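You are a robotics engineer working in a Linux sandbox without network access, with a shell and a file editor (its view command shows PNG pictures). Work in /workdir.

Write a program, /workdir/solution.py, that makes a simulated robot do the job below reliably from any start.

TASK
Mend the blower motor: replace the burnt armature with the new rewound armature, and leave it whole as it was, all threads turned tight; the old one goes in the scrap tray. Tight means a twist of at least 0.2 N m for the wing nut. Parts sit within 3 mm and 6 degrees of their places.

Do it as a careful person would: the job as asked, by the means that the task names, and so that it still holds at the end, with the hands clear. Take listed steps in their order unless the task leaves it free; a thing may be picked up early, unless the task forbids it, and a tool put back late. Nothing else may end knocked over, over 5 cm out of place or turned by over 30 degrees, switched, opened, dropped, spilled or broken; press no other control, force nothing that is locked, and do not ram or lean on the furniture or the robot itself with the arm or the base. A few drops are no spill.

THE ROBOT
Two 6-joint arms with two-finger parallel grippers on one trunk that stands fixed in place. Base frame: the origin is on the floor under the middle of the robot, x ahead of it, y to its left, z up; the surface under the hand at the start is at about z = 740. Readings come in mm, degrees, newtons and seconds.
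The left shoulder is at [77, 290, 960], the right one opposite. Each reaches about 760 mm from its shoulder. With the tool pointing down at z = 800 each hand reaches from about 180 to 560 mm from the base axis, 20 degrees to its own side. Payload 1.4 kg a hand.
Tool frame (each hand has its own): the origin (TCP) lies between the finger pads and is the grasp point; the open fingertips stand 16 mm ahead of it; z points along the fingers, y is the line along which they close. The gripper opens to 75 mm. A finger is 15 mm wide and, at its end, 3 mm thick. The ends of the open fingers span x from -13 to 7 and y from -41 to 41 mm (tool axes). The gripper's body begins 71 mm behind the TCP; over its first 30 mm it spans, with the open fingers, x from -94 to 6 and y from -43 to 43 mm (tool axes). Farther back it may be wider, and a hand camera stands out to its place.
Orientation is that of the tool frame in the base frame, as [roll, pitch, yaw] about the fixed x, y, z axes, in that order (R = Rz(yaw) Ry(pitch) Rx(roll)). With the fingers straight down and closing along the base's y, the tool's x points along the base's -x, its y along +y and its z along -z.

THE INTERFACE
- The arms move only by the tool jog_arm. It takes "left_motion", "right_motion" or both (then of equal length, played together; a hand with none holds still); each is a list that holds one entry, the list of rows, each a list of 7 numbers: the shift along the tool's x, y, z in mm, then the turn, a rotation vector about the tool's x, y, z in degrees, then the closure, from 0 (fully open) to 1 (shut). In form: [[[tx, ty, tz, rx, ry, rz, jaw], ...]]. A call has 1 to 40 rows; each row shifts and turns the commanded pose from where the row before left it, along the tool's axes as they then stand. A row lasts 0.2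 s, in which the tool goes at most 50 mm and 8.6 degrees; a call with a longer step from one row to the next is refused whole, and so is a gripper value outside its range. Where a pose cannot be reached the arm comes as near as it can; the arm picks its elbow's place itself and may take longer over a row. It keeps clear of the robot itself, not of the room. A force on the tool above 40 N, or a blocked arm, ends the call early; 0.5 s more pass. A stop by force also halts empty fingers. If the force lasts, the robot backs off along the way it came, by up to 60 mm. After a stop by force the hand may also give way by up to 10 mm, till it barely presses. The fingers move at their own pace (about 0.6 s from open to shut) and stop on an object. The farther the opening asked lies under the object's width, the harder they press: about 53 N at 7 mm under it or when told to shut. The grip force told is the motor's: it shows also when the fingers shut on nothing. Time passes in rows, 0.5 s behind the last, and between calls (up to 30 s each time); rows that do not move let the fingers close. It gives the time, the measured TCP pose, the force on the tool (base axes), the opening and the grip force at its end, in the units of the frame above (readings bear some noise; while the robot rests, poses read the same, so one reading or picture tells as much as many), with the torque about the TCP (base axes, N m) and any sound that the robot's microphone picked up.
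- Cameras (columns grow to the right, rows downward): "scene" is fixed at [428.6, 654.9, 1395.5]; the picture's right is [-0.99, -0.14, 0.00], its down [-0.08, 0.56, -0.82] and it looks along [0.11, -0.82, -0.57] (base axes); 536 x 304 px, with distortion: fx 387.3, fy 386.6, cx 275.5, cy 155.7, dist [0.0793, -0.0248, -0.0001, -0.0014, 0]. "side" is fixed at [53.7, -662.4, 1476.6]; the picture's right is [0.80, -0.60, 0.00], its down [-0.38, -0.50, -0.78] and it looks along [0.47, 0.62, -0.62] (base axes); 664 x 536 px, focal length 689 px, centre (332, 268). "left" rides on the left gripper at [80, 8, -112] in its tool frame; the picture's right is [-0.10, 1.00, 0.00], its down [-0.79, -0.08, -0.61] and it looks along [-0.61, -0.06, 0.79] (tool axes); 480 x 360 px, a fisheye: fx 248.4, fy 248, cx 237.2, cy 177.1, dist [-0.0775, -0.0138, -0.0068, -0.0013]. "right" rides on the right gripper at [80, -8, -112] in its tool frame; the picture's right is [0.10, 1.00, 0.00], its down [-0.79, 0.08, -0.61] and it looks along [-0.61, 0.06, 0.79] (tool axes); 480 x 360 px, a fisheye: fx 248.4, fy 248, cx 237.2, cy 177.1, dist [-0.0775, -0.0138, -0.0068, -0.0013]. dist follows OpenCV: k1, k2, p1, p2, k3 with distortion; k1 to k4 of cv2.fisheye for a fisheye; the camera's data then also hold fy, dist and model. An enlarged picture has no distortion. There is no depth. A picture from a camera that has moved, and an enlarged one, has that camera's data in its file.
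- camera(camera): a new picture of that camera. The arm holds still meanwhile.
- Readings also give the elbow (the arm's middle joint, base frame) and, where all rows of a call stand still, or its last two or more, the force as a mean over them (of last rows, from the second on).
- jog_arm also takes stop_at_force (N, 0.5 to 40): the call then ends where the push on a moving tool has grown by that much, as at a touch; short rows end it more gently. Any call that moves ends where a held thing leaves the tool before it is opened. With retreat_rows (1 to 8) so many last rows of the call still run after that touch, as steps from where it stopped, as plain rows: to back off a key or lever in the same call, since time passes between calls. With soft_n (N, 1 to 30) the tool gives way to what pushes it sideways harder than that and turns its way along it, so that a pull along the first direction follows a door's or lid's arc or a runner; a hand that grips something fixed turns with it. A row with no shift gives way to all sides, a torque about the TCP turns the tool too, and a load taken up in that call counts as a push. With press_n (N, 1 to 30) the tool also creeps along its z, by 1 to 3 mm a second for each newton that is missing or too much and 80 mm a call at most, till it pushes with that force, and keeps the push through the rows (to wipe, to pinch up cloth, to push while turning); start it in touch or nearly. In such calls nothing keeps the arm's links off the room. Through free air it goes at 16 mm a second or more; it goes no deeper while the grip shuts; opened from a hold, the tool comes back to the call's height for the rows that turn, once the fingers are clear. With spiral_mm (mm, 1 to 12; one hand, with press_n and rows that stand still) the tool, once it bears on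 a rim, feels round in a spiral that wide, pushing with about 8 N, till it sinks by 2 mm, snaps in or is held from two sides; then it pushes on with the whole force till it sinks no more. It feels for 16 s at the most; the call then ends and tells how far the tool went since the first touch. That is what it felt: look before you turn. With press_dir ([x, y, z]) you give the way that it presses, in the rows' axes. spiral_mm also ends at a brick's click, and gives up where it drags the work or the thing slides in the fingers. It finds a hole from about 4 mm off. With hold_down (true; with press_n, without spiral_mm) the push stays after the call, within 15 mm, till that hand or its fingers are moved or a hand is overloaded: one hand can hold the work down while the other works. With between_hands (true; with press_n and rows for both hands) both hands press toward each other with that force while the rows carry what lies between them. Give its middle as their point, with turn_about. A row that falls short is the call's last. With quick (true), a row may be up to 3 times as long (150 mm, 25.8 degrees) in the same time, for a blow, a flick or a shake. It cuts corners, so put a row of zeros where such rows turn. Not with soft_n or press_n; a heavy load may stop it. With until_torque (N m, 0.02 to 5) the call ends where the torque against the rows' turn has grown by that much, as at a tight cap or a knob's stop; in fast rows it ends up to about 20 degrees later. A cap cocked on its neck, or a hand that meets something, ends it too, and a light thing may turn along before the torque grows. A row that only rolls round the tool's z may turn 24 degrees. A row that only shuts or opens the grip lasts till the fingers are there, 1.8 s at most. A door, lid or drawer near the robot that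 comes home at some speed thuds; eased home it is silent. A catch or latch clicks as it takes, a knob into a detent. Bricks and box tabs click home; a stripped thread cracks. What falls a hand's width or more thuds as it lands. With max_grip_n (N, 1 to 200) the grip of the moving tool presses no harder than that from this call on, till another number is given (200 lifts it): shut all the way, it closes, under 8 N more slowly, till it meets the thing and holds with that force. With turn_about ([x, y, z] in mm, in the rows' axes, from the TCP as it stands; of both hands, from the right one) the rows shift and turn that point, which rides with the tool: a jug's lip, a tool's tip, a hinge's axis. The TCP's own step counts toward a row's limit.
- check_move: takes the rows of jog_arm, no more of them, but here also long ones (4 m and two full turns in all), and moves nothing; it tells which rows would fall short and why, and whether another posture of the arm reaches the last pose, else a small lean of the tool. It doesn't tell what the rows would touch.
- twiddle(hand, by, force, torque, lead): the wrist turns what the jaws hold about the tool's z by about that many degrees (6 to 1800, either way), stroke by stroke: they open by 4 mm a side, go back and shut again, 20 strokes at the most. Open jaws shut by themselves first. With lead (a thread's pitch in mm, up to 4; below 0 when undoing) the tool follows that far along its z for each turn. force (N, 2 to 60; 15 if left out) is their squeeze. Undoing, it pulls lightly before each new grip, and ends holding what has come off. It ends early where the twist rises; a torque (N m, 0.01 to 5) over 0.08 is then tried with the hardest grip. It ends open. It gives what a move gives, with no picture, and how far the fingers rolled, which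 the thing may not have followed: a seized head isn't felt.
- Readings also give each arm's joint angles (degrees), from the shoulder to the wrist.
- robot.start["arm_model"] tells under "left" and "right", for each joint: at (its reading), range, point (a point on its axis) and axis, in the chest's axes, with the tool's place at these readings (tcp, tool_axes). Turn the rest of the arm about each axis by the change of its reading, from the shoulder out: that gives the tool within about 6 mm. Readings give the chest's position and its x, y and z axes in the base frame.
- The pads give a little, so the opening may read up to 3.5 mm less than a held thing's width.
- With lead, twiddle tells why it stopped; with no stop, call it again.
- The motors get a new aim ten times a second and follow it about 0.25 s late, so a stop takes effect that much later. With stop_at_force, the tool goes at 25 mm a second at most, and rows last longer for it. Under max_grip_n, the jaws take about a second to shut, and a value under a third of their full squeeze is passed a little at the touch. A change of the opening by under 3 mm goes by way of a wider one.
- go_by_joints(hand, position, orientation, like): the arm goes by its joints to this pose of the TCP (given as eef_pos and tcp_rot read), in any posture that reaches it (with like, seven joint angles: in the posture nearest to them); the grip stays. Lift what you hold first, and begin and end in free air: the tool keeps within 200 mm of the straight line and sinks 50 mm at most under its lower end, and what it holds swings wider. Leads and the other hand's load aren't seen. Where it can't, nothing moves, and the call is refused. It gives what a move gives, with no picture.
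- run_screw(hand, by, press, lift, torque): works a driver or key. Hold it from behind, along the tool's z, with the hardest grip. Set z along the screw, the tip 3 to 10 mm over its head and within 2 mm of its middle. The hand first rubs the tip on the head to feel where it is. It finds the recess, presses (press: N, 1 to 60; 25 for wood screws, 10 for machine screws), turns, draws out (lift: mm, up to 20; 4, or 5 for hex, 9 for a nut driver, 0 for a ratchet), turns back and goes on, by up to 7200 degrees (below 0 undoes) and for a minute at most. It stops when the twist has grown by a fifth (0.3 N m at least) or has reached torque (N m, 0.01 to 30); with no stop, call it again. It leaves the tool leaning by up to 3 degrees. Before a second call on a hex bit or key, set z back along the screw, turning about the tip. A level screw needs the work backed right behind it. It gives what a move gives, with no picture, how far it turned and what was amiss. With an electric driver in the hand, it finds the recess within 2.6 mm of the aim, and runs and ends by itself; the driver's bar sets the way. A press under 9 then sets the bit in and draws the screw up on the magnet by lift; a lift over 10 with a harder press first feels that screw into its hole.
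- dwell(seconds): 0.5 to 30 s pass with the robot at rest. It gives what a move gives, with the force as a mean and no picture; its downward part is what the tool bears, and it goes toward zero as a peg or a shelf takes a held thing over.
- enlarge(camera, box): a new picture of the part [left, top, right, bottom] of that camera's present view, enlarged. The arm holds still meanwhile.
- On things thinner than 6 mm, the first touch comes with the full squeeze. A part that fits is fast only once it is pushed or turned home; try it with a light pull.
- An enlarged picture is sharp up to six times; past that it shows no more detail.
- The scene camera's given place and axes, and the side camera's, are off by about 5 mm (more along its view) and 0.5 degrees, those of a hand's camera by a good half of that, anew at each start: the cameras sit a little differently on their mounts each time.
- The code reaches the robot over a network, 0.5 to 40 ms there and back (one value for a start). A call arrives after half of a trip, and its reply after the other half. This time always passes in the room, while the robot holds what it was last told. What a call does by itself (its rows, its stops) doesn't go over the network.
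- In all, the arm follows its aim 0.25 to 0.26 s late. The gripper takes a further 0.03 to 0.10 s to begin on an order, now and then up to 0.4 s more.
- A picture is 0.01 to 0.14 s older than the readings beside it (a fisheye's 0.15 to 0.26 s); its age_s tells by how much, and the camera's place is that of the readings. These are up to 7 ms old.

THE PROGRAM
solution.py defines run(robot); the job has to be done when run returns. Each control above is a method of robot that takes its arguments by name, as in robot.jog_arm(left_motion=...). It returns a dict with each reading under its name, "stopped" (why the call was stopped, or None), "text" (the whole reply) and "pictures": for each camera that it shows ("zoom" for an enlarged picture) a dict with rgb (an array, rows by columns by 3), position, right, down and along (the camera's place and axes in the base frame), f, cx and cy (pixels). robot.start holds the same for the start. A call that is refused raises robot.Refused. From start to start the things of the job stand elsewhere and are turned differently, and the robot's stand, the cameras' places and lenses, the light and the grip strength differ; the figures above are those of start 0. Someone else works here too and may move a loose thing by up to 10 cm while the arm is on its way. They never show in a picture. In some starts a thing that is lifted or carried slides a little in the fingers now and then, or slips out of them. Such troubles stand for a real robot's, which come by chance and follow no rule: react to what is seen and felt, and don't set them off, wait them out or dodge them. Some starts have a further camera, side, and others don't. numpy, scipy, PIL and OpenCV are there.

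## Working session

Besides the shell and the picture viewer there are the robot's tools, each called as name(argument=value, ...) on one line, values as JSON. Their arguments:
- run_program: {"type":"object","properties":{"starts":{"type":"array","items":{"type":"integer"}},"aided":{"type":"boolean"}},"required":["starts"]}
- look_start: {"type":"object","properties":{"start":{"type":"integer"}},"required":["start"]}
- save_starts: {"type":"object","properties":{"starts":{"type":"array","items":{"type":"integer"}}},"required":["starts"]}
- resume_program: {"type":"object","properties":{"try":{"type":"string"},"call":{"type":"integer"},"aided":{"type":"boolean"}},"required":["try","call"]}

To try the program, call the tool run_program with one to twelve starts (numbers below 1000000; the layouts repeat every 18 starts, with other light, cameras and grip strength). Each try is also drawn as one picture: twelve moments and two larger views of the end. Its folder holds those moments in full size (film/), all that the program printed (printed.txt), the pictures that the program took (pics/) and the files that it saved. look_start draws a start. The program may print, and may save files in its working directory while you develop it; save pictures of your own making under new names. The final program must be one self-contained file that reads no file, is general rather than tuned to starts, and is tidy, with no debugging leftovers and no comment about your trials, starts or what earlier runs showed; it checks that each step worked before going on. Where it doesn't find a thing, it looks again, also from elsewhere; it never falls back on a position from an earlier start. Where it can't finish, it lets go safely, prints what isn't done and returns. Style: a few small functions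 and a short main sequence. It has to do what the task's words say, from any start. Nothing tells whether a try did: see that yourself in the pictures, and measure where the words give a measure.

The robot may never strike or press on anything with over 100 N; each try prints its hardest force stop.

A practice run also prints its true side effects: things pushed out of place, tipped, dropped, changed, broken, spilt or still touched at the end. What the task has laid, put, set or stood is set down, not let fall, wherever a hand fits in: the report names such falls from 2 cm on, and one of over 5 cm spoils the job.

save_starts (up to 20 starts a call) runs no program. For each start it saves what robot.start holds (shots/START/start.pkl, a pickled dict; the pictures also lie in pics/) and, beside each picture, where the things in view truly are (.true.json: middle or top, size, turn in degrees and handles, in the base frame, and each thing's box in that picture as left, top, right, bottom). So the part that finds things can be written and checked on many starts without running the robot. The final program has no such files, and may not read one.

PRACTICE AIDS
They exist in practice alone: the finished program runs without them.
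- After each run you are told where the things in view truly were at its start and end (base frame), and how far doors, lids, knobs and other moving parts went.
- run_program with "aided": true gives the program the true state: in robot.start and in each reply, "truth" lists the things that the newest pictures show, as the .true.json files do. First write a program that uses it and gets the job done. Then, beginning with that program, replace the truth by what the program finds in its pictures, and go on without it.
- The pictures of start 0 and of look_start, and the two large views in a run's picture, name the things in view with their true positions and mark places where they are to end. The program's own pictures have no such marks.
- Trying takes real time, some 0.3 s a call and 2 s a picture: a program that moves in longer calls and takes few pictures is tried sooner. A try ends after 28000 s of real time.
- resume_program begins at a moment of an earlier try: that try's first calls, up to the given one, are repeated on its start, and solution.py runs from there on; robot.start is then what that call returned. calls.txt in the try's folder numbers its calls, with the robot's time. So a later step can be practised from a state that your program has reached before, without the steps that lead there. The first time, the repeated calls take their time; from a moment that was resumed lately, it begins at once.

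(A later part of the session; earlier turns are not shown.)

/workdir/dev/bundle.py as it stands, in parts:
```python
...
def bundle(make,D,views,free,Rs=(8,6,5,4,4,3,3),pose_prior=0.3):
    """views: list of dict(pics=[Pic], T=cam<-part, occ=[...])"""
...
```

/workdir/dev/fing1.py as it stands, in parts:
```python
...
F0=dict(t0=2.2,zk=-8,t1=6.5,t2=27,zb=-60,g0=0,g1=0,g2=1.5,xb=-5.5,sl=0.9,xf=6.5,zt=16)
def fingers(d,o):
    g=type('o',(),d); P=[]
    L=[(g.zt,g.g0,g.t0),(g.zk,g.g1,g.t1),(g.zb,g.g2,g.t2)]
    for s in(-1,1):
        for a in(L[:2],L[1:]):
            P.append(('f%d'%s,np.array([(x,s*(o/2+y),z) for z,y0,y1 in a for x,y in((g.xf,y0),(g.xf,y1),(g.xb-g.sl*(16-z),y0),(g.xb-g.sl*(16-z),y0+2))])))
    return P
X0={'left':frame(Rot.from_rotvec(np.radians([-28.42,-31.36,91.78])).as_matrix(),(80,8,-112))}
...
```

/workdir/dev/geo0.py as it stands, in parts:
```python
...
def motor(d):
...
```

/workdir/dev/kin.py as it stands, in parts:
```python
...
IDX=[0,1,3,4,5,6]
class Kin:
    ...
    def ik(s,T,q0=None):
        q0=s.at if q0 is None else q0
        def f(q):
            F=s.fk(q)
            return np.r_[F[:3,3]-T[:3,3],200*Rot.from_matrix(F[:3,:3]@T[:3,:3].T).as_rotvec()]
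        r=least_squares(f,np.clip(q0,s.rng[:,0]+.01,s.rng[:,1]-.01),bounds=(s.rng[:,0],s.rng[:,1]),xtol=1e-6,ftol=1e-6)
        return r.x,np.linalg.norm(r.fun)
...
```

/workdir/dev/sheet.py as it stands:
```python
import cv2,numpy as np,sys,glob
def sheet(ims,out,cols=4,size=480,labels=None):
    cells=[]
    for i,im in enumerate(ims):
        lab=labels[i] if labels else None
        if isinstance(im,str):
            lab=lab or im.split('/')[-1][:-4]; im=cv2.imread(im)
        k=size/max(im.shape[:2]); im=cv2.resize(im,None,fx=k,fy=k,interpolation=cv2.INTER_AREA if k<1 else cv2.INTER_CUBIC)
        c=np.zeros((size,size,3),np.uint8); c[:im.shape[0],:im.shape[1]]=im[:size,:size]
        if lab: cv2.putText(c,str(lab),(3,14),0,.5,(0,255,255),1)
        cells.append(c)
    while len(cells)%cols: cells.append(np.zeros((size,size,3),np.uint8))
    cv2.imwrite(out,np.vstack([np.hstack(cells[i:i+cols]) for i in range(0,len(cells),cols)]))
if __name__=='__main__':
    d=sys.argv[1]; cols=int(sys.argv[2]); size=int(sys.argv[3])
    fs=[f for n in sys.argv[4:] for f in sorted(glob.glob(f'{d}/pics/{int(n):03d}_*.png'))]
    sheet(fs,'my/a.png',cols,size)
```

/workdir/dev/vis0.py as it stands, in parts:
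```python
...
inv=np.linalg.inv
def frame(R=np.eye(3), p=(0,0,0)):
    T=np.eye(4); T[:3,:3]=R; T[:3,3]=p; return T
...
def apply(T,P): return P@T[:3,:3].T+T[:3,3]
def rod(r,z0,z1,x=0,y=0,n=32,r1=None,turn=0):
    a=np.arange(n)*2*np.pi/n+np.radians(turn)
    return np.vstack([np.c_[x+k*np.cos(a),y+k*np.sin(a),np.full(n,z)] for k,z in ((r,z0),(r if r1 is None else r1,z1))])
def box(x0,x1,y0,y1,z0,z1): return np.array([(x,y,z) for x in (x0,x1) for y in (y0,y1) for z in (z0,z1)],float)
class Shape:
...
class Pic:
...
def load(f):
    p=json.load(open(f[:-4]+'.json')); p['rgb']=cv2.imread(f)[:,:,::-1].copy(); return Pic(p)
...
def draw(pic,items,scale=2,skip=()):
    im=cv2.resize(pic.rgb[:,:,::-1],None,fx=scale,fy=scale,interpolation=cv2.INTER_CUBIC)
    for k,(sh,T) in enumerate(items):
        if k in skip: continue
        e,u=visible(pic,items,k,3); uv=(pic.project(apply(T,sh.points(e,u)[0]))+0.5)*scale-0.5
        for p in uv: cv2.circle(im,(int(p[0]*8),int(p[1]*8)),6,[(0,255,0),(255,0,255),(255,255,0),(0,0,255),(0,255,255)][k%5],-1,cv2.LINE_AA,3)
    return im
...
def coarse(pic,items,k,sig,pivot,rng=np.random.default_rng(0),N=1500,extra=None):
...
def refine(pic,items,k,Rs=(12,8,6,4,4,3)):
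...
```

View /workdir/my/a.png

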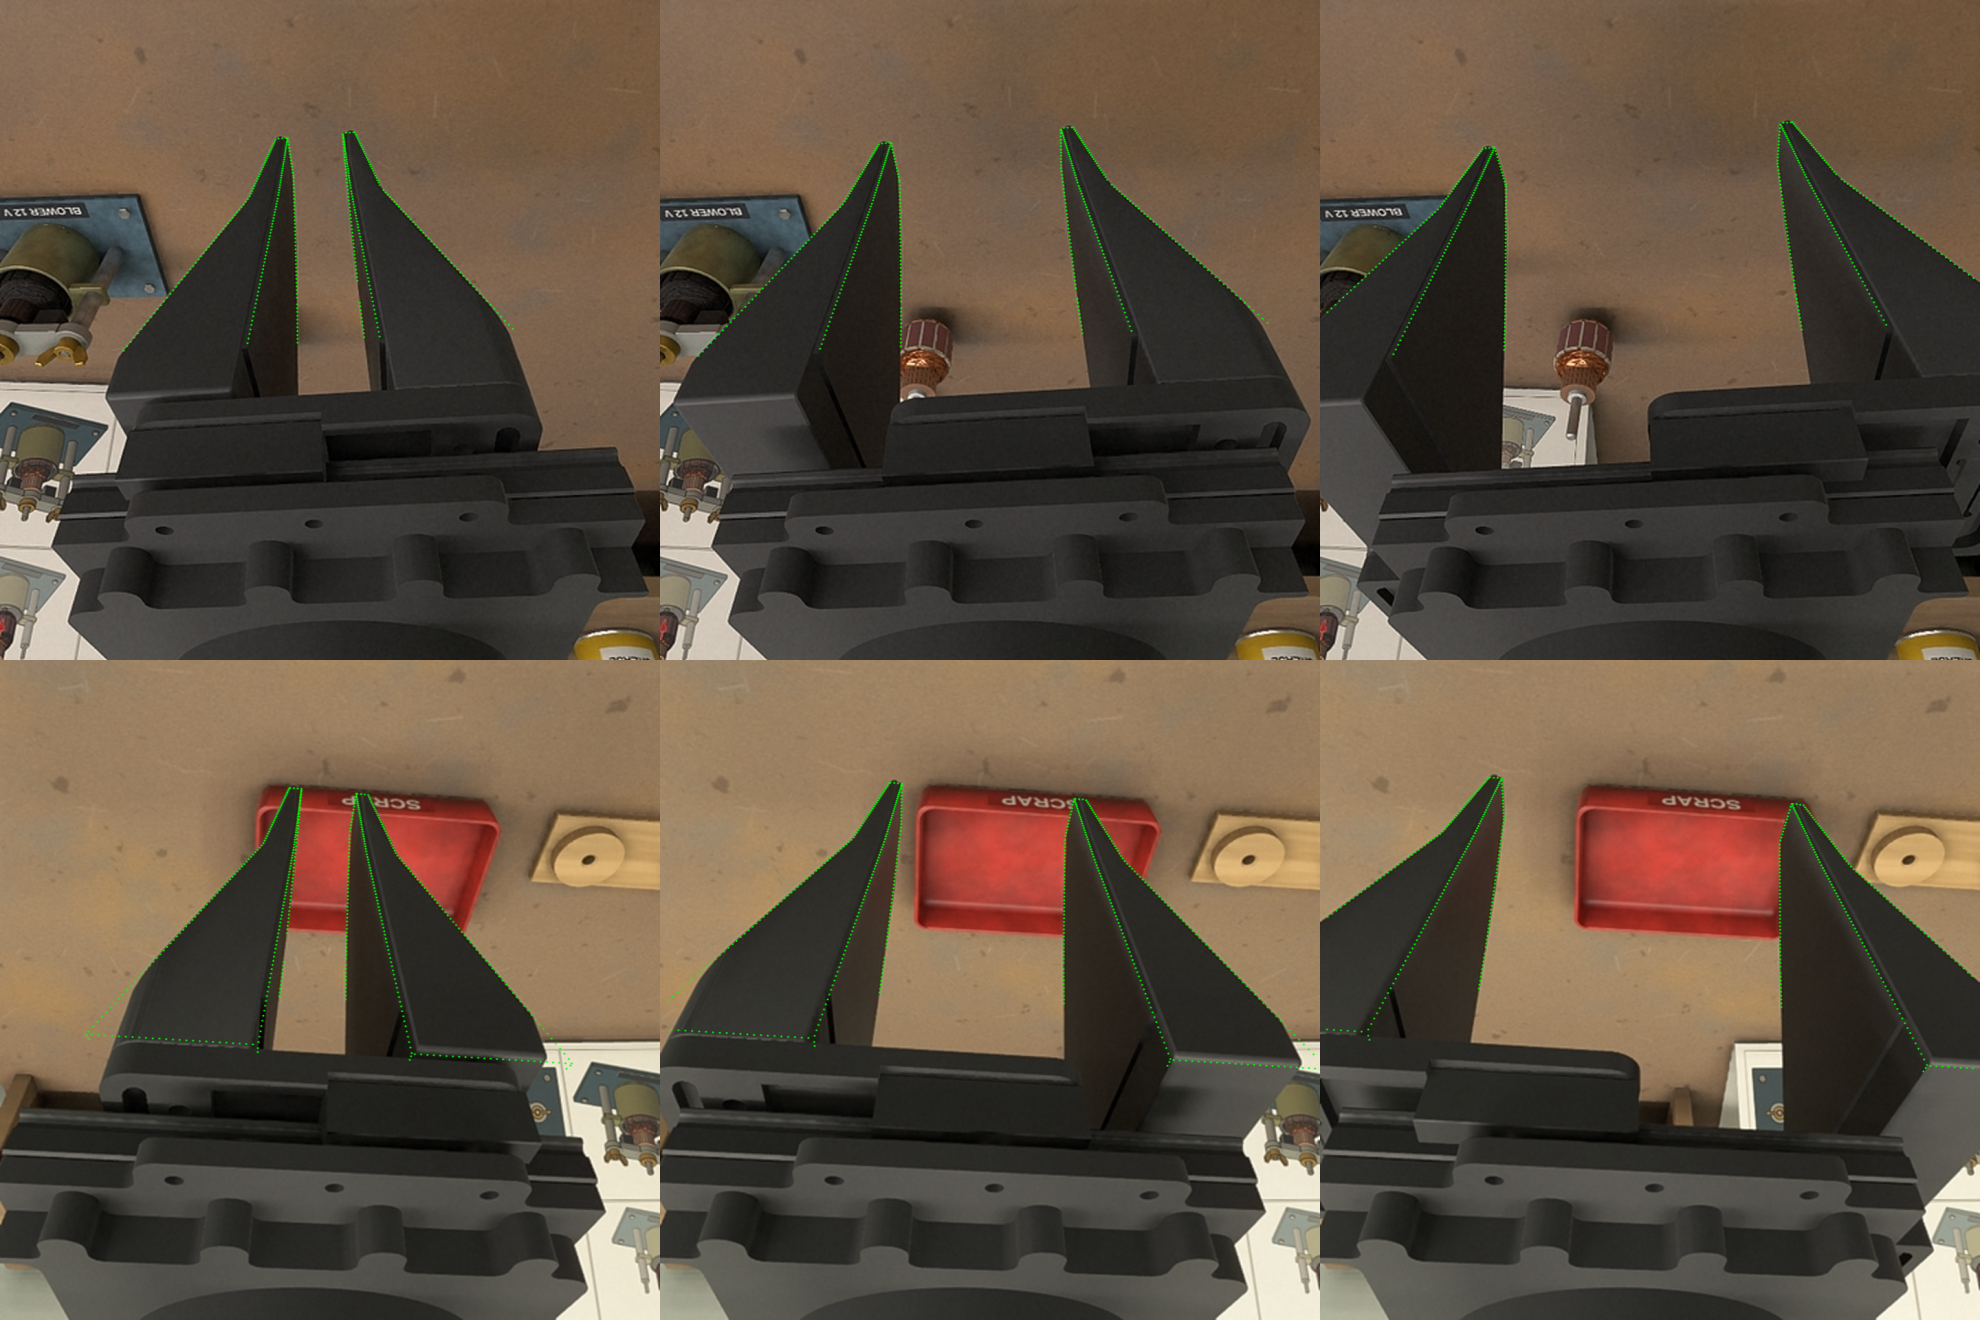

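```bash
cd /workdir && cat > dev/err4.py <<'EOF'
from geo0 import *
from fing1 import fingers,X0,body,F0
import pickle
np.set_printoptions(precision=2,suppress=True,linewidth=170)
D,_=pickle.load(open('my/poses1.pkl','rb')); D.update(k0=17,m1=76.5); sh=Shape(motor(D))
F={**F0,**dict(t0=2.75, zk=-9.36, t1=7.34, t2=28.68, g0=-0.30, g1=0.67, g2=4.10, xb=-5.82, sl=0.90)}
out={}
for s in(2,3,13):
    st,log,_=pickle.load(open(f'runs/008_start{s}/log.pkl','rb'))
    p=Pic(log[2]['pic']); fs=Shape(fingers(F,log[2]['o'])); T=inv(X0['left']); occ=[(body,T)]
    T=coarse(p,[(fs,T)]+occ,0,np.array([2,2,4,.3,.3,.3]),T[:3,3])@T; T,q=refine(p,[(fs,T)]+occ,0); X=inv(T); print(X[:3,3],q)
    fs=Shape(fingers(F,75)); obs=[]; E=np.eye(4)
    for l in log[6:]:
        p=Pic(l['pic']); M=frame(p=l['m']+[0,0,740]); T=inv(E@l['T']@X)@M; occ=[(fs,inv(X)),(body,inv(X))]; best=(0,)
        for i in range(2):
            T1=coarse(p,[(sh,T)]+occ,0,np.array([6,6,8,2,2,2]),apply(T,np.array([[0,0,70.]]))[0])@T
            T1,q=refine(p,[(sh,T1)]+occ,0)
            if q>best[0]: best=(q,T1)
        Tt=M@inv(best[1])@inv(X); E=Tt@inv(l['T']); obs.append((l,Tt,best[0]))
        print(round(best[0],2),np.array(l['q'])[[0,1,3,4,5,6]],Tt[:3,3]-l['T'][:3,3],np.degrees(Rot.from_matrix(E[:3,:3]).as_rotvec()))
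    out[s]=(st,X,obs)
pickle.dump(out,open('my/obs4.pkl','wb'))
EOF
python3 dev/err4.py
```

```text
[  79.62    8.08 -110.94] 0.90357304
0.89 [29.1 32.2 78.3 44.3 90.8  1.2] [-2.01  4.55 -1.98] [-0.86  2.82  0.29]
0.89 [23.1 42.8 64.7 57.1 89.3 -4.5] [-1.84  4.07 -0.2 ] [-1.2   2.65  0.73]
0.92 [ 22.9  49.9  51.7  79.3  75.2 -95. ] [-0.46  5.13 -0.21] [-0.98  2.03  1.62]
0.92 [ 22.9  46.4  60.1  64.3  78.3 -49.5] [-1.35  5.23 -1.15] [-1.04  2.63  0.99]
0.89 [ 23.   48.8  53.7  75.4 104.7  84.9] [0.06 3.97 0.23] [-1.98  2.43  1.57]
0.9 [ 23.   46.   60.9  62.2 100.   39.6] [-0.81  4.42 -1.09] [-1.62  2.61  1.01]
0.88 [22.9 44.7 63.5 57.8 89.2 -4.4] [-1.28  5.11 -0.68] [-1.08  2.71  0.85]
0.88 [32.1 52.8 47.3 61.6 91.2  3.8] [-0.29  7.55 -1.97] [-0.79  3.02  0.72]
0.89 [ 31.4  67.4  18.6  85.3  73.  -74. ] [-0.86  7.27 -2.18] [-0.47  2.14  1.19]
0.89 [32.5 52.7 49.  60.5 93.2 10.5] [-0.34  7.28 -2.24] [-0.78  2.98  0.81]
0.86 [ 33.3  66.1  22.   86.3 107.5  80.1] [ 0.9   6.43 -2.6 ] [-1.5   2.69  1.42]
0.87 [27.4 47.  60.3 55.2 87.  -9.6] [-1.71  5.25 -1.5 ] [-0.87  2.9   0.57]
0.89 [27.1 38.7 64.2 52.6 85.8 -9.8] [-2.12  4.73 -2.08] [-0.75  2.97  0.23]
0.9 [26.9 38.6 74.1 42.  85.8 -9.7] [-2.13  5.35 -2.01] [-0.76  2.79  0.29]
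[  82.49    8.36 -109.48] 0.8857806
0.89 [ 19.8  13.  105.6  36.7  90.5   1.3] [-0.64 -1.4   3.82] [ 2.12 -1.49 -3.06]
0.91 [12.4 24.6 94.  46.3 88.7 -5.7] [ 0.06 -1.03  3.64] [ 1.66 -1.36 -3.39]
0.89 [ 12.3  29.4  86.5  65.4  75.2 -96.3] [ 2.9  -3.74  3.34] [ 0.52 -2.38 -3.41]
0.91 [ 12.2  27.6  90.5  53.4  78.  -50.7] [ 2.48 -2.13  2.81] [ 1.15 -1.94 -3.52]
0.89 [ 12.4  28.4  88.1  61.5 104.9  83.2] [-1.99 -2.32  3.06] [ 0.44 -0.06 -3.38]
0.89 [12.4 26.8 91.8 50.1 99.5 37.9] [-1.55 -0.86  2.99] [ 1.25 -0.45 -3.41]
0.9 [12.3 26.1 93.2 46.5 88.5 -6. ] [ 0.29 -0.83  3.18] [ 1.58 -1.21 -3.38]
0.89 [24.4 28.2 89.1 44.9 91.3  5.3] [ 0.66 -0.24  3.22] [ 1.58 -1.37 -3.11]
0.89 [ 23.3  34.2  78.8  63.5  72.6 -79.7] [ 3.05 -4.47  2.96] [ 0.69 -2.62 -3.4 ]
0.88 [24.2 29.6 88.2 45.1 91.3  5.3] [0.67 0.25 2.64] [ 1.59 -1.35 -3.06]
0.89 [ 25.6  36.2  75.6  68.7 107.9  91.8] [-1.73 -2.44  2.36] [ 0.52 -0.07 -3.25]
0.89 [18.7 25.8 94.1 42.7 90.2  0.1] [ 0.03 -1.26  3.18] [ 1.69 -1.29 -3.38]
0.92 [18.7 17.7 94.7 42.7 90.2  0.1] [-0.3  -0.57  3.6 ] [ 2.11 -1.42 -2.93]
0.89 [ 18.7  19.  103.2  32.5  90.2   0.2] [-0.31 -0.62  3.91] [ 2.11 -1.45 -2.93]
[  77.53    6.25 -104.1 ] 0.8113287
0.86 [10.9 20.8 95.3 39.3 90.4  0.8] [-2.87 -2.02  6.53] [ 0.19 -2.23  0.96]
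0.89 [ 4.5 33.9 79.6 51.2 88.7 -5.3] [-1.75 -1.74  5.53] [ 0.56 -2.23  0.86]
0.92 [  4.5  39.6  69.6  72.1  75.3 -95.8] [-0.73  0.78  4.26] [ 1.07 -2.56  0.84]
0.87 [  4.5  37.   76.1  57.9  78.3 -50.1] [-1.02  0.05  4.51] [ 0.88 -2.01  0.85]
0.88 [  4.5  38.3  71.8  68.2 104.9  83.9] [ 0.54 -0.99  4.85] [ 0.12 -2.62  0.83]
0.88 [ 4.5 36.5 77.  55.5 99.8 38.3] [-0.51 -1.29  4.56] [ 0.21 -2.27  0.85]
0.89 [ 4.4 35.7 78.4 51.9 88.6 -5.5] [-1.35 -1.2   4.85] [ 0.52 -2.17  0.9 ]
0.88 [16.5 35.4 78.9 48.6 91.6  5.4] [-1.87 -1.41  5.18] [ 0.25 -2.29  1.07]
0.93 [ 15.   41.7  66.2  68.6  72.4 -79.7] [-1.41 -1.11  4.46] [ 1.01 -2.6   0.75]
0.87 [16.1 36.6 77.5 49.2 91.5  5.1] [-1.36 -1.    4.8 ] [ 0.29 -2.19  1.08]
0.86 [ 17.1  43.8  62.7  73.7 107.9  91.5] [ 0.2  -2.51  4.04] [-0.02 -2.74  0.82]
0.89 [10.5 33.8 81.7 47.4 90.4  0.1] [-2.17 -2.38  5.39] [ 0.41 -2.23  0.86]
0.88 [10.3 26.  83.3 46.4 90.1  0.1] [-2.35 -2.    6.21] [ 0.2  -2.02  0.98]
0.89 [10.4 26.4 91.8 36.  90.2  0.1] [-2.86 -1.84  6.72] [ 0.13 -2.16  1.01]
```

```bash
cd /workdir && cat > dev/err5.py <<'EOF'
from vis0 import *
from kin import *
np.set_printoptions(precision=2,suppress=True,linewidth=170)
out=pickle.load(open('my/obs4.pkl','rb'))
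def jac(k,q):
    T=np.eye(4); P=[];A=[]
    for p,a,d in zip(k.pt,k.ax,np.radians(q-k.at)):
        P.append(T[:3,:3]@p+T[:3,3]); A.append(T[:3,:3]@a)
        R=Rot.from_rotvec(a*d).as_matrix(); T=T@frame(R,p-R@p)
    T=T@k.T0; P,A=np.array(P),np.array(A)
    J=np.vstack([np.cross(A,T[:3,3]-P).T*np.pi/180,A.T])
    w=(T@[-45,0,-140,1])[:3]
    masses=[(P[2],1.,1),(P[3],1.,2),(w,1.,5)]
    tau=np.array([sum(m*np.cross(c-P[j],[0,0,-1])@A[j] for c,m,up in masses if j<=up) for j in range(6)])/1000*9.8
    return T,J,tau
def feats(k,q,qc,use):
    T,J,tau=jac(k,q); R=T[:3,:3]; Z=np.zeros((3,3))
    F=dict(off=(J,2),base=(np.eye(6),np.array([5,5,5,2,2,2])),tool=(np.block([[R,Z],[Z,R]]),np.array([2,2,2,1,1,1])),grav=((J*tau)[:,1:],np.array([.2,.2,.5,.5,.5])),
      back=(J*np.sign(qc-q),.15),rot=(np.vstack([np.zeros((3,6)),J[3:]]),2),gain=(J*(q-[20,35,80,50,90,0])/57,.5))
    return np.hstack([F[u][0]*F[u][1] for u in use])
for use in (['base'],['off','base'],['off','base','tool'],['off','base','tool','grav'],['off','base','tool','grav','back'],['off','base','tool','grav','rot'],['off','base','tool','grav','gain'],['off','base','tool','grav','rot','back'],['off','base','tool','grav','rot','gain','back']):
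  print(use)
  for s,(st,X,obs) in out.items():
    k=Kin(st,'left'); A=[];b=[]; w=np.array([1,1,1,5,5,5.])/.4
    for l,Tt,_ in obs:
        q=k.ik(l['T'],np.array(l['q'])[IDX])[0]; qc=k.ik(l['cmd'],q)[0]
        A.append(feats(k,q,qc,use)*w[:,None]); b.append(w*np.r_[Tt[:3,3]-l['T'][:3,3],np.degrees(Rot.from_matrix(Tt[:3,:3]@l['T'][:3,:3].T).as_rotvec())])
    res=[]
    for i in range(len(A)):
        a=np.vstack(A[:i]+A[i+1:]); y=np.concatenate(b[:i]+b[i+1:]); x=np.linalg.solve(a.T@a+np.eye(a.shape[1]),a.T@y); res.append((b[i]-A[i]@x)/w)
    print('   ',s,np.sqrt(np.mean(np.square(res),0)),np.abs(res).max(0))
EOF
python3 dev/err5.py
```

```text
['base']
    2 [0.96 1.25 0.93 0.42 0.31 0.47] [2.07 2.26 1.76 1.   0.69 0.8 ]
    3 [1.67 1.39 0.46 0.63 0.77 0.21] [3.   3.15 0.89 0.99 1.4  0.35]
    13 [1.07 0.93 0.88 0.36 0.24 0.1 ] [2.08 2.27 1.71 0.71 0.46 0.19]
['off', 'base']
    2 [0.94 0.75 0.66 0.35 0.35 0.09] [1.76 1.38 1.47 0.8  0.94 0.16]
    3 [0.72 0.54 0.42 0.28 0.19 0.11] [1.56 1.12 0.84 0.61 0.45 0.21]
    13 [0.65 0.76 0.44 0.32 0.23 0.08] [1.54 1.41 0.76 0.67 0.52 0.14]
['off', 'base', 'tool']
    2 [0.77 0.74 0.51 0.1  0.14 0.1 ] [1.41 1.48 0.91 0.17 0.37 0.17]
    3 [0.54 0.6  0.37 0.08 0.07 0.11] [1.19 1.28 0.69 0.24 0.17 0.21]
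    13 [0.48 0.64 0.39 0.06 0.1  0.08] [0.9  1.31 0.82 0.16 0.25 0.14]
['off', 'base', 'tool', 'grav']
    2 [0.59 0.68 0.45 0.09 0.16 0.1 ] [0.96 1.32 0.86 0.18 0.41 0.18]
    3 [0.36 0.55 0.26 0.09 0.09 0.11] [0.65 1.14 0.45 0.25 0.22 0.2 ]
    13 [0.4  0.65 0.29 0.06 0.11 0.08] [0.76 1.14 0.59 0.14 0.25 0.14]
['off', 'base', 'tool', 'grav', 'back']
    2 [0.69 0.74 0.39 0.09 0.16 0.11] [1.26 1.58 0.7  0.21 0.41 0.21]
    3 [0.39 0.45 0.27 0.08 0.08 0.09] [0.85 1.13 0.61 0.26 0.18 0.14]
    13 [0.41 0.61 0.29 0.1  0.11 0.07] [0.83 1.05 0.71 0.22 0.24 0.17]
['off', 'base', 'tool', 'grav', 'rot']
    2 [0.62 0.67 0.46 0.08 0.17 0.1 ] [1.15 1.31 0.85 0.17 0.42 0.18]
    3 [0.33 0.56 0.25 0.1  0.09 0.11] [0.56 1.11 0.56 0.28 0.21 0.2 ]
    13 [0.35 0.67 0.26 0.05 0.11 0.08] [0.71 1.29 0.51 0.11 0.24 0.14]
['off', 'base', 'tool', 'grav', 'gain']
    2 [0.56 0.69 0.47 0.08 0.15 0.08] [1.08 1.31 0.86 0.16 0.31 0.17]
    3 [0.36 0.62 0.27 0.09 0.09 0.11] [0.71 1.19 0.43 0.27 0.2  0.23]
    13 [0.38 0.7  0.32 0.06 0.12 0.1 ] [0.72 1.2  0.67 0.13 0.25 0.21]
['off', 'base', 'tool', 'grav', 'rot', 'back']
    2 [0.73 0.73 0.4  0.09 0.17 0.11] [1.42 1.53 0.69 0.22 0.41 0.21]
    3 [0.34 0.46 0.29 0.08 0.07 0.09] [0.68 1.2  0.48 0.24 0.15 0.14]
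    13 [0.37 0.64 0.26 0.09 0.11 0.07] [0.78 1.25 0.55 0.2  0.23 0.17]
['off', 'base', 'tool', 'grav', 'rot', 'gain', 'back']
    2 [0.64 0.81 0.46 0.08 0.15 0.08] [1.14 1.69 0.88 0.21 0.32 0.18]
    3 [0.35 0.46 0.28 0.08 0.06 0.11] [0.55 1.21 0.52 0.23 0.13 0.22]
    13 [0.37 0.68 0.25 0.08 0.1  0.09] [0.74 1.21 0.48 0.18 0.22 0.23]
```

```bash
cd /workdir && cat > dev/geo3.py <<'EOF'
from vis0 import *
from bundle import bundle
from fing1 import fingers,X0,body,F0
from sheet import sheet
import pickle
A0=dict(sr=4,ar=22.5,a0=20,a1=50,mr=13.5,m0=60,m1=76.5,qr=7,q1=80,wr=21,w1=61,wq=16,top=111.3)
def arma(d):
    g=type('o',(),d)
    return [('shaft',rod(g.sr,0,g.top)),('core',rod(g.ar,g.a0,g.a1,n=48)),('com',rod(g.mr,g.m0-5,g.m1)),('collar',rod(g.qr,g.m1,g.q1)),('wind',np.vstack([rod(g.wr,g.a1,g.a1+4),rod(g.wq,g.w1-.1,g.w1)])),('wind',np.vstack([rod(g.wr,g.a0-4,g.a0),rod(g.wq,g.a0-11,g.a0-10)]))]
R0=dict(x=27,y=68,z=8,dr=24,dz=19,dy=36,hr=6,hi=4.6)
def rest(d):
    g=type('o',(),d); P=[('w',box(-g.x,g.x,-g.y,g.y,0,g.z))]
    for s in(-1,1): P+=[('d',rod(g.dr,g.z,g.dz,0,s*g.dy,n=48)),('h',rod(g.hr,g.dz-1,g.dz+.2,0,s*g.dy))]
    return P
if __name__=='__main__':
  fs=Shape(fingers({**F0,**dict(t0=2.75, zk=-9.36, t1=7.34, t2=28.68, g0=-0.30, g1=0.67, g2=4.10, xb=-5.82, sl=0.90)},75)); occ=[(fs,inv(X0['left'])),(body,inv(X0['left']))]
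  views=[]; A=frame(p=(634,114.5,740))
  for f,hand in [('runs/004_start0/pics/005_zoom.png',0),('runs/002_start0/pics/002_zoom.png',0),('runs/004_start0/pics/035_zoom.png',1),('runs/004_start0/pics/041_zoom.png',1),('runs/003_start0/pics/042_zoom.png',1),('runs/004_start0/pics/021_zoom.png',1)]:
    p=load(f); T=inv(p.T)@A; sh=Shape(arma(A0)); o=occ if hand else []; best=(0,)
    for i in range(3):
        T1=coarse(p,[(sh,T)]+o,0,np.array([10,10,8,2,2,2])*(1 if hand else .3),apply(T,np.array([[0,0,50.]]))[0])@T
        T1,q=refine(p,[(sh,T1)]+o,0)
        if q>best[0]: best=(q,T1)
    views.append(dict(pics=[p],T=best[1],occ=o,keep=lambda sh,e,u:sh.piece[e]<4))
  D=bundle(arma,A0,views,'a0 a1 mr m1 qr q1 ar'.split(),pose_prior=3)
  ims=[draw(v['pics'][0],[(Shape(arma(D)),v['T'])]) for v in views]
  views=[]
  for f in ['runs/004_start0/pics/006_zoom.png','runs/002_start0/pics/003_zoom.png']:
    p=load(f); C=p.T.copy(); C[:3,3]+=[0,-3.1,-.8]; C[:3,:3]=Rot.from_rotvec(np.radians([.04,-.17,.08])).as_matrix()@C[:3,:3]; sh=Shape(rest(R0))
    from scipy.optimize import least_squares
    def back(uv,z):
        d=C[:3,:3]@np.r_[(np.array(uv)-p.c)/p.f,1]; return C[:3,3]+d*(z-C[2,3])/d[2]
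    if '002' in f:
        for z in(746,748,750): print(z,[back(uv,z).round(1) for uv in[(233,50),(55,146),(420,500),(605,390)]])
        for z in(756,758,760): print(z,[back(uv,z).round(1) for uv in[(213,132),(437,343),(122,138),(305,138)]])
  p=load('runs/004_start0/pics/007_zoom.png'); ims.append(p.rgb[:,:,::-1])
  sheet(ims,'my/a.png',4,490)
EOF
python3 dev/geo3.py
```

```text
8 0.769 0.578
6 0.806 0.517
5 0.815 0.461
4 0.842 0.412
4 0.83 0.42
3 0.837 0.383
3 0.837 0.374
a0=17.98, a1=49.27, mr=13.83, m1=75.79, qr=7.17, q1=79.41, ar=22.32
weak []
746 [array([525.7, -74.3, 746. ]), array([466.3, -74.8, 746. ]), array([ 467. , -222.5,  746. ]), array([ 525.3, -223.5,  746. ])]
748 [array([524.4, -75.9, 748. ]), array([465.2, -76.4, 748. ]), array([ 465.9, -223.7,  748. ]), array([ 524. , -224.7,  748. ])]
750 [array([523.1, -77.5, 750. ]), array([464., -78., 750.]), array([ 464.7, -224.9,  750. ]), array([ 522.7, -225.9,  750. ])]
756 [array([ 496.4, -103.4,  756. ]), array([ 496.1, -193.6,  756. ]), array([476.2, -90.9, 756. ]), array([ 514.1, -119.4,  756. ])]
758 [array([ 495.1, -104.9,  758. ]), array([ 494.8, -194.9,  758. ]), array([475. , -92.5, 758. ]), array([ 512.8, -120.9,  758. ])]
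760 [array([ 493.9, -106.5,  760. ]), array([ 493.6, -196.2,  760. ]), array([473.9, -94.1, 760. ]), array([ 511.5, -122.4,  760. ])]
```

View /workdir/my/a.png

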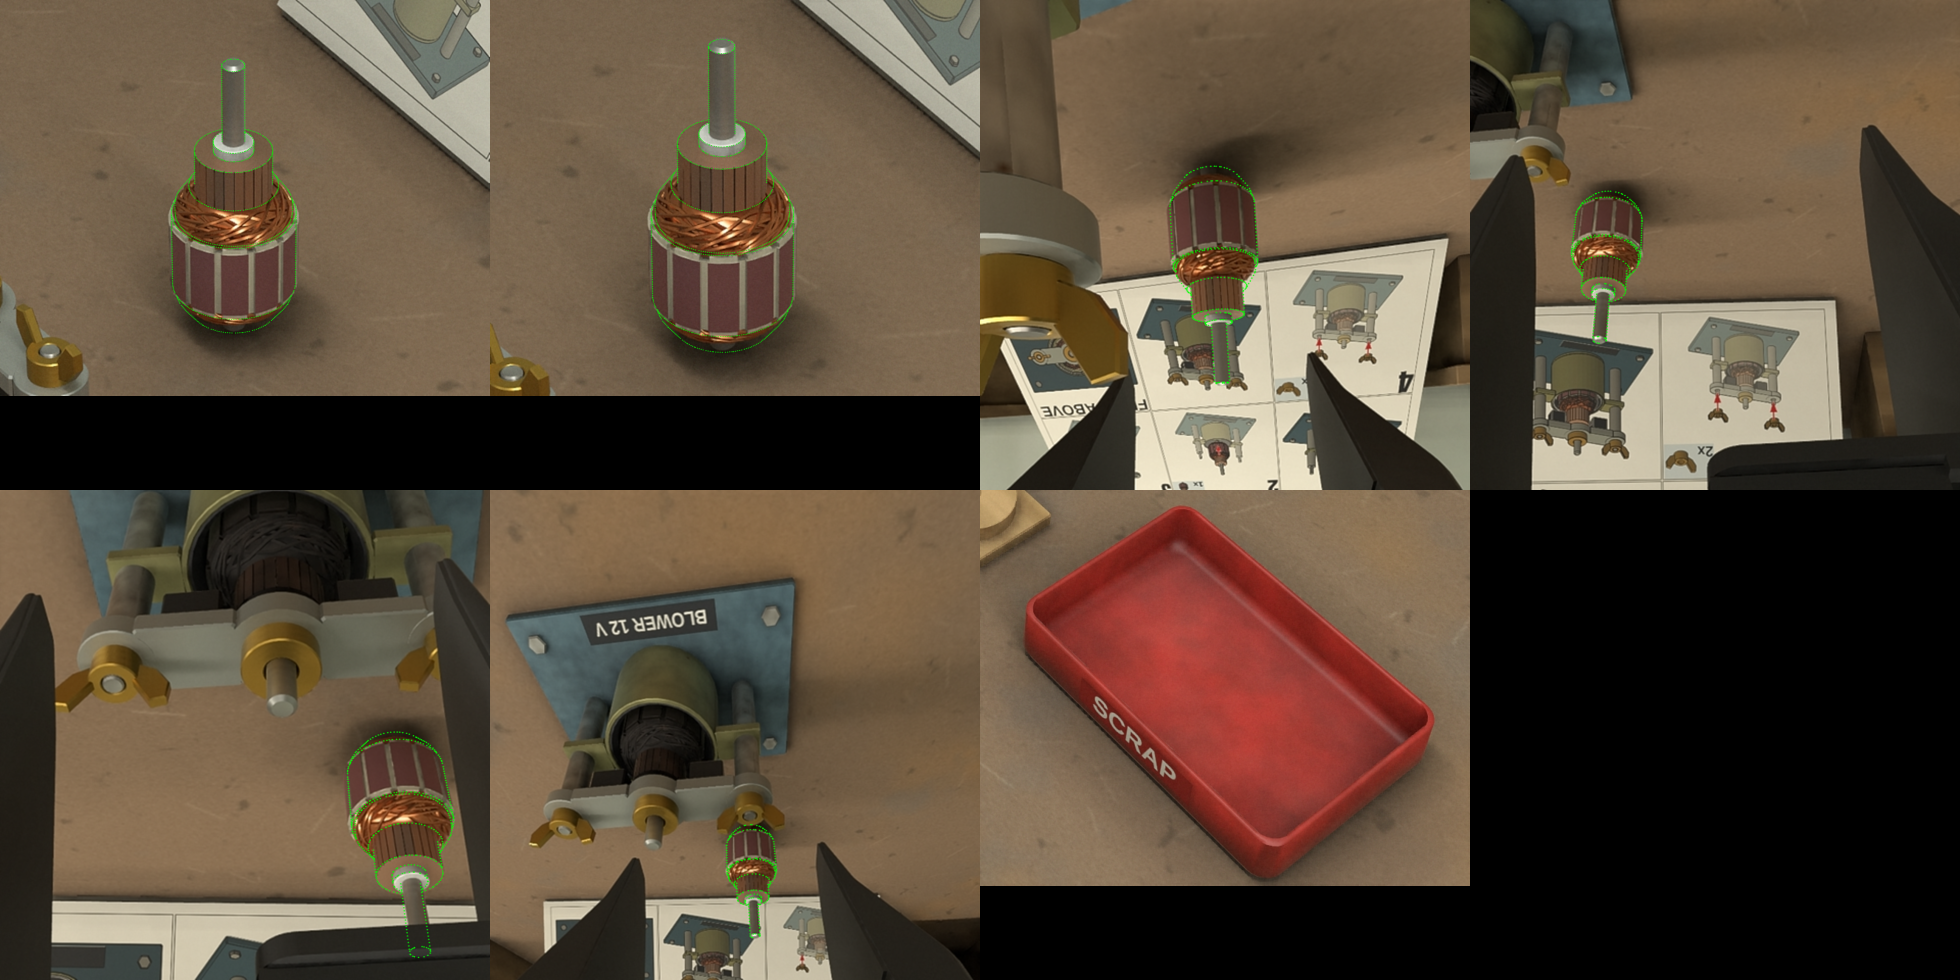

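```bash
cd /workdir; ls; ls dev my | head -80; wc -l dev/*.py; cat dev/base.py; cat dev/kin.py
```

```text
dev
my
pics
runs
shots
solution.py
start0
dev:
base.py
bundle.py
err1.py
err2.py
err3.py
err4.py
err5.py
fing0.py
fing1.py
fric.py
geo0.py
geo1.py
geo2.py
geo3.py
kin.py
sheet.py
vis0.py

my:
a.png
b.png
obs4.pkl
poses0.pkl
poses1.pkl
scene_0.png
scene_1.png
side_0.png
side_1.png
   36 dev/base.py
   31 dev/bundle.py
   12 dev/err1.py
   16 dev/err2.py
   24 dev/err3.py
   22 dev/err4.py
   31 dev/err5.py
   13 dev/fing0.py
   31 dev/fing1.py
   12 dev/fric.py
   24 dev/geo0.py
   18 dev/geo1.py
   17 dev/geo2.py
   37 dev/geo3.py
   41 dev/kin.py
   17 dev/sheet.py
  126 dev/vis0.py
  508 total
import numpy as np, cv2, time, pickle
from scipy.spatial.transform import Rotation as Rot
np.set_printoptions(precision=2, suppress=True, linewidth=170)
DOWN = np.diag([-1., 1, -1])
def frame(R=np.eye(3), p=(0,0,0)):
    T = np.eye(4); T[:3,:3] = R; T[:3,3] = p; return T
def pose(p, yaw, lean=0):
    return frame(Rot.from_euler('z', yaw, degrees=True).as_matrix() @ Rot.from_euler('y', -lean, degrees=True).as_matrix() @ DOWN, p)
inv = np.linalg.inv
def rv(R): return np.degrees(Rot.from_matrix(R[:3,:3]).as_rotvec())
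class Arm:
    def __init__(s, robot, side):
        s.robot, s.side = robot, side
        s.take(robot.start); s.cmd = s.T.copy(); s.jaw = 1 - s.r[side+"_opening"]/75
    def take(s, r):
        s.r = r
        s.T = frame(Rot.from_euler('xyz', r[s.side+"_tcp_rot"], degrees=True).as_matrix(), r[s.side+"_eef_pos"])
    def play(s, poses, jaw=None, **kw):
        if jaw is not None: s.jaw = jaw
        rows = []; c = s.cmd
        for P in poses:
            D = inv(c) @ P; c = P
            rows.append([*map(float, D[:3,3]), *map(float, rv(D)), float(s.jaw)])
        for i in range(0, len(rows), 40):
            s.take(s.robot.jog_arm(**{s.side+"_motion": [rows[i:i+40]]}, **kw))
        s.cmd = c
        return s.r
    def line(s, T, mm=25, deg=7):
        A = s.cmd; w = Rot.from_matrix(T[:3,:3] @ A[:3,:3].T).as_rotvec(); d = T[:3,3]-A[:3,3]
        n = int(max(1, np.ceil(np.linalg.norm(d)/mm), np.ceil(np.degrees(np.linalg.norm(w))/deg)))
        return [frame(Rot.from_rotvec(w*i/n).as_matrix() @ A[:3,:3], A[:3,3]+d*i/n) for i in range(1, n+1)]
    def go(s, T, mm=25, deg=7, jaw=None, **kw):
        return s.play(s.line(T, mm, deg), jaw, **kw)
    def show(s, tag=""):
        r = s.r; h = s.side
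        print(tag, "t", r["t"], "pos", s.T[:3,3], "err", s.T[:3,3]-s.cmd[:3,3], rv(s.T[:3,:3] @ s.cmd[:3,:3].T), "F", r[h+"_force"], "M", r[h+"_ft_torque"], "open", r[h+"_opening"], r[h+"_grasp_force"], "q", r[h+"_joint angles"], r["stopped"])
import numpy as np, pickle
from scipy.spatial.transform import Rotation as Rot
from scipy.optimize import least_squares
IDX=[0,1,3,4,5,6]
class Kin:
    def __init__(s,start,side):
        m=start['arm_model'][side]
        C=np.array(start['chest axes']).T; c=np.array(start['chest position'])
        s.at=np.array(m['at'])[IDX]; s.rng=np.array(m['range'])[IDX]
        s.pt=np.array(m['point'])[IDX]@C.T+c; s.ax=np.array(m['axis'])[IDX]@C.T
        s.ax/=np.linalg.norm(s.ax,axis=1)[:,None]
        s.T0=np.eye(4); s.T0[:3,:3]=Rot.from_matrix(C@np.array(m['tool_axes']).T).as_matrix(); s.T0[:3,3]=C@np.array(m['tcp'])+c
    def fk(s,q):
        T=np.eye(4)
        for p,a,d in zip(s.pt,s.ax,np.radians(np.asarray(q)-s.at)):
            R=Rot.from_rotvec(a*d).as_matrix(); M=np.eye(4); M[:3,:3]=R; M[:3,3]=p-R@p
            T=T@M
        return T@s.T0
    def ik(s,T,q0=None):
        q0=s.at if q0 is None else q0
        def f(q):
            F=s.fk(q)
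            return np.r_[F[:3,3]-T[:3,3],200*Rot.from_matrix(F[:3,:3]@T[:3,:3].T).as_rotvec()]
        r=least_squares(f,np.clip(q0,s.rng[:,0]+.01,s.rng[:,1]-.01),bounds=(s.rng[:,0],s.rng[:,1]),xtol=1e-6,ftol=1e-6)
        return r.x,np.linalg.norm(r.fun)
DOWN=np.diag([-1.,1,-1])
def pose(p,yaw,lean=0):
    T=np.eye(4); T[:3,:3]=Rot.from_euler('z',yaw,degrees=True).as_matrix()@Rot.from_euler('y',-lean,degrees=True).as_matrix()@DOWN; T[:3,3]=p
    return T
if __name__=='__main__':
    np.set_printoptions(precision=1,suppress=True,linewidth=160)
    st=pickle.load(open('shots/0/start.pkl','rb'))
    k=Kin(st,'left')
    print(k.fk(k.at))
    for p in [(497,24,850),(497,116,850),(547,174,850),(497,70,930),(547,220,930),(447,316,850)]:
        for lean in [0,5,10,15,20,30]:
            ok=[]
            for yaw in range(-160,141,10):
                q,e=k.ik(pose(p,yaw,lean))
                ok.append('#' if e<1 and q[2]<160 else '+' if e<1 else '.')
            print(p,lean,''.join(ok),k.ik(pose(p,-20,lean))[0])
```

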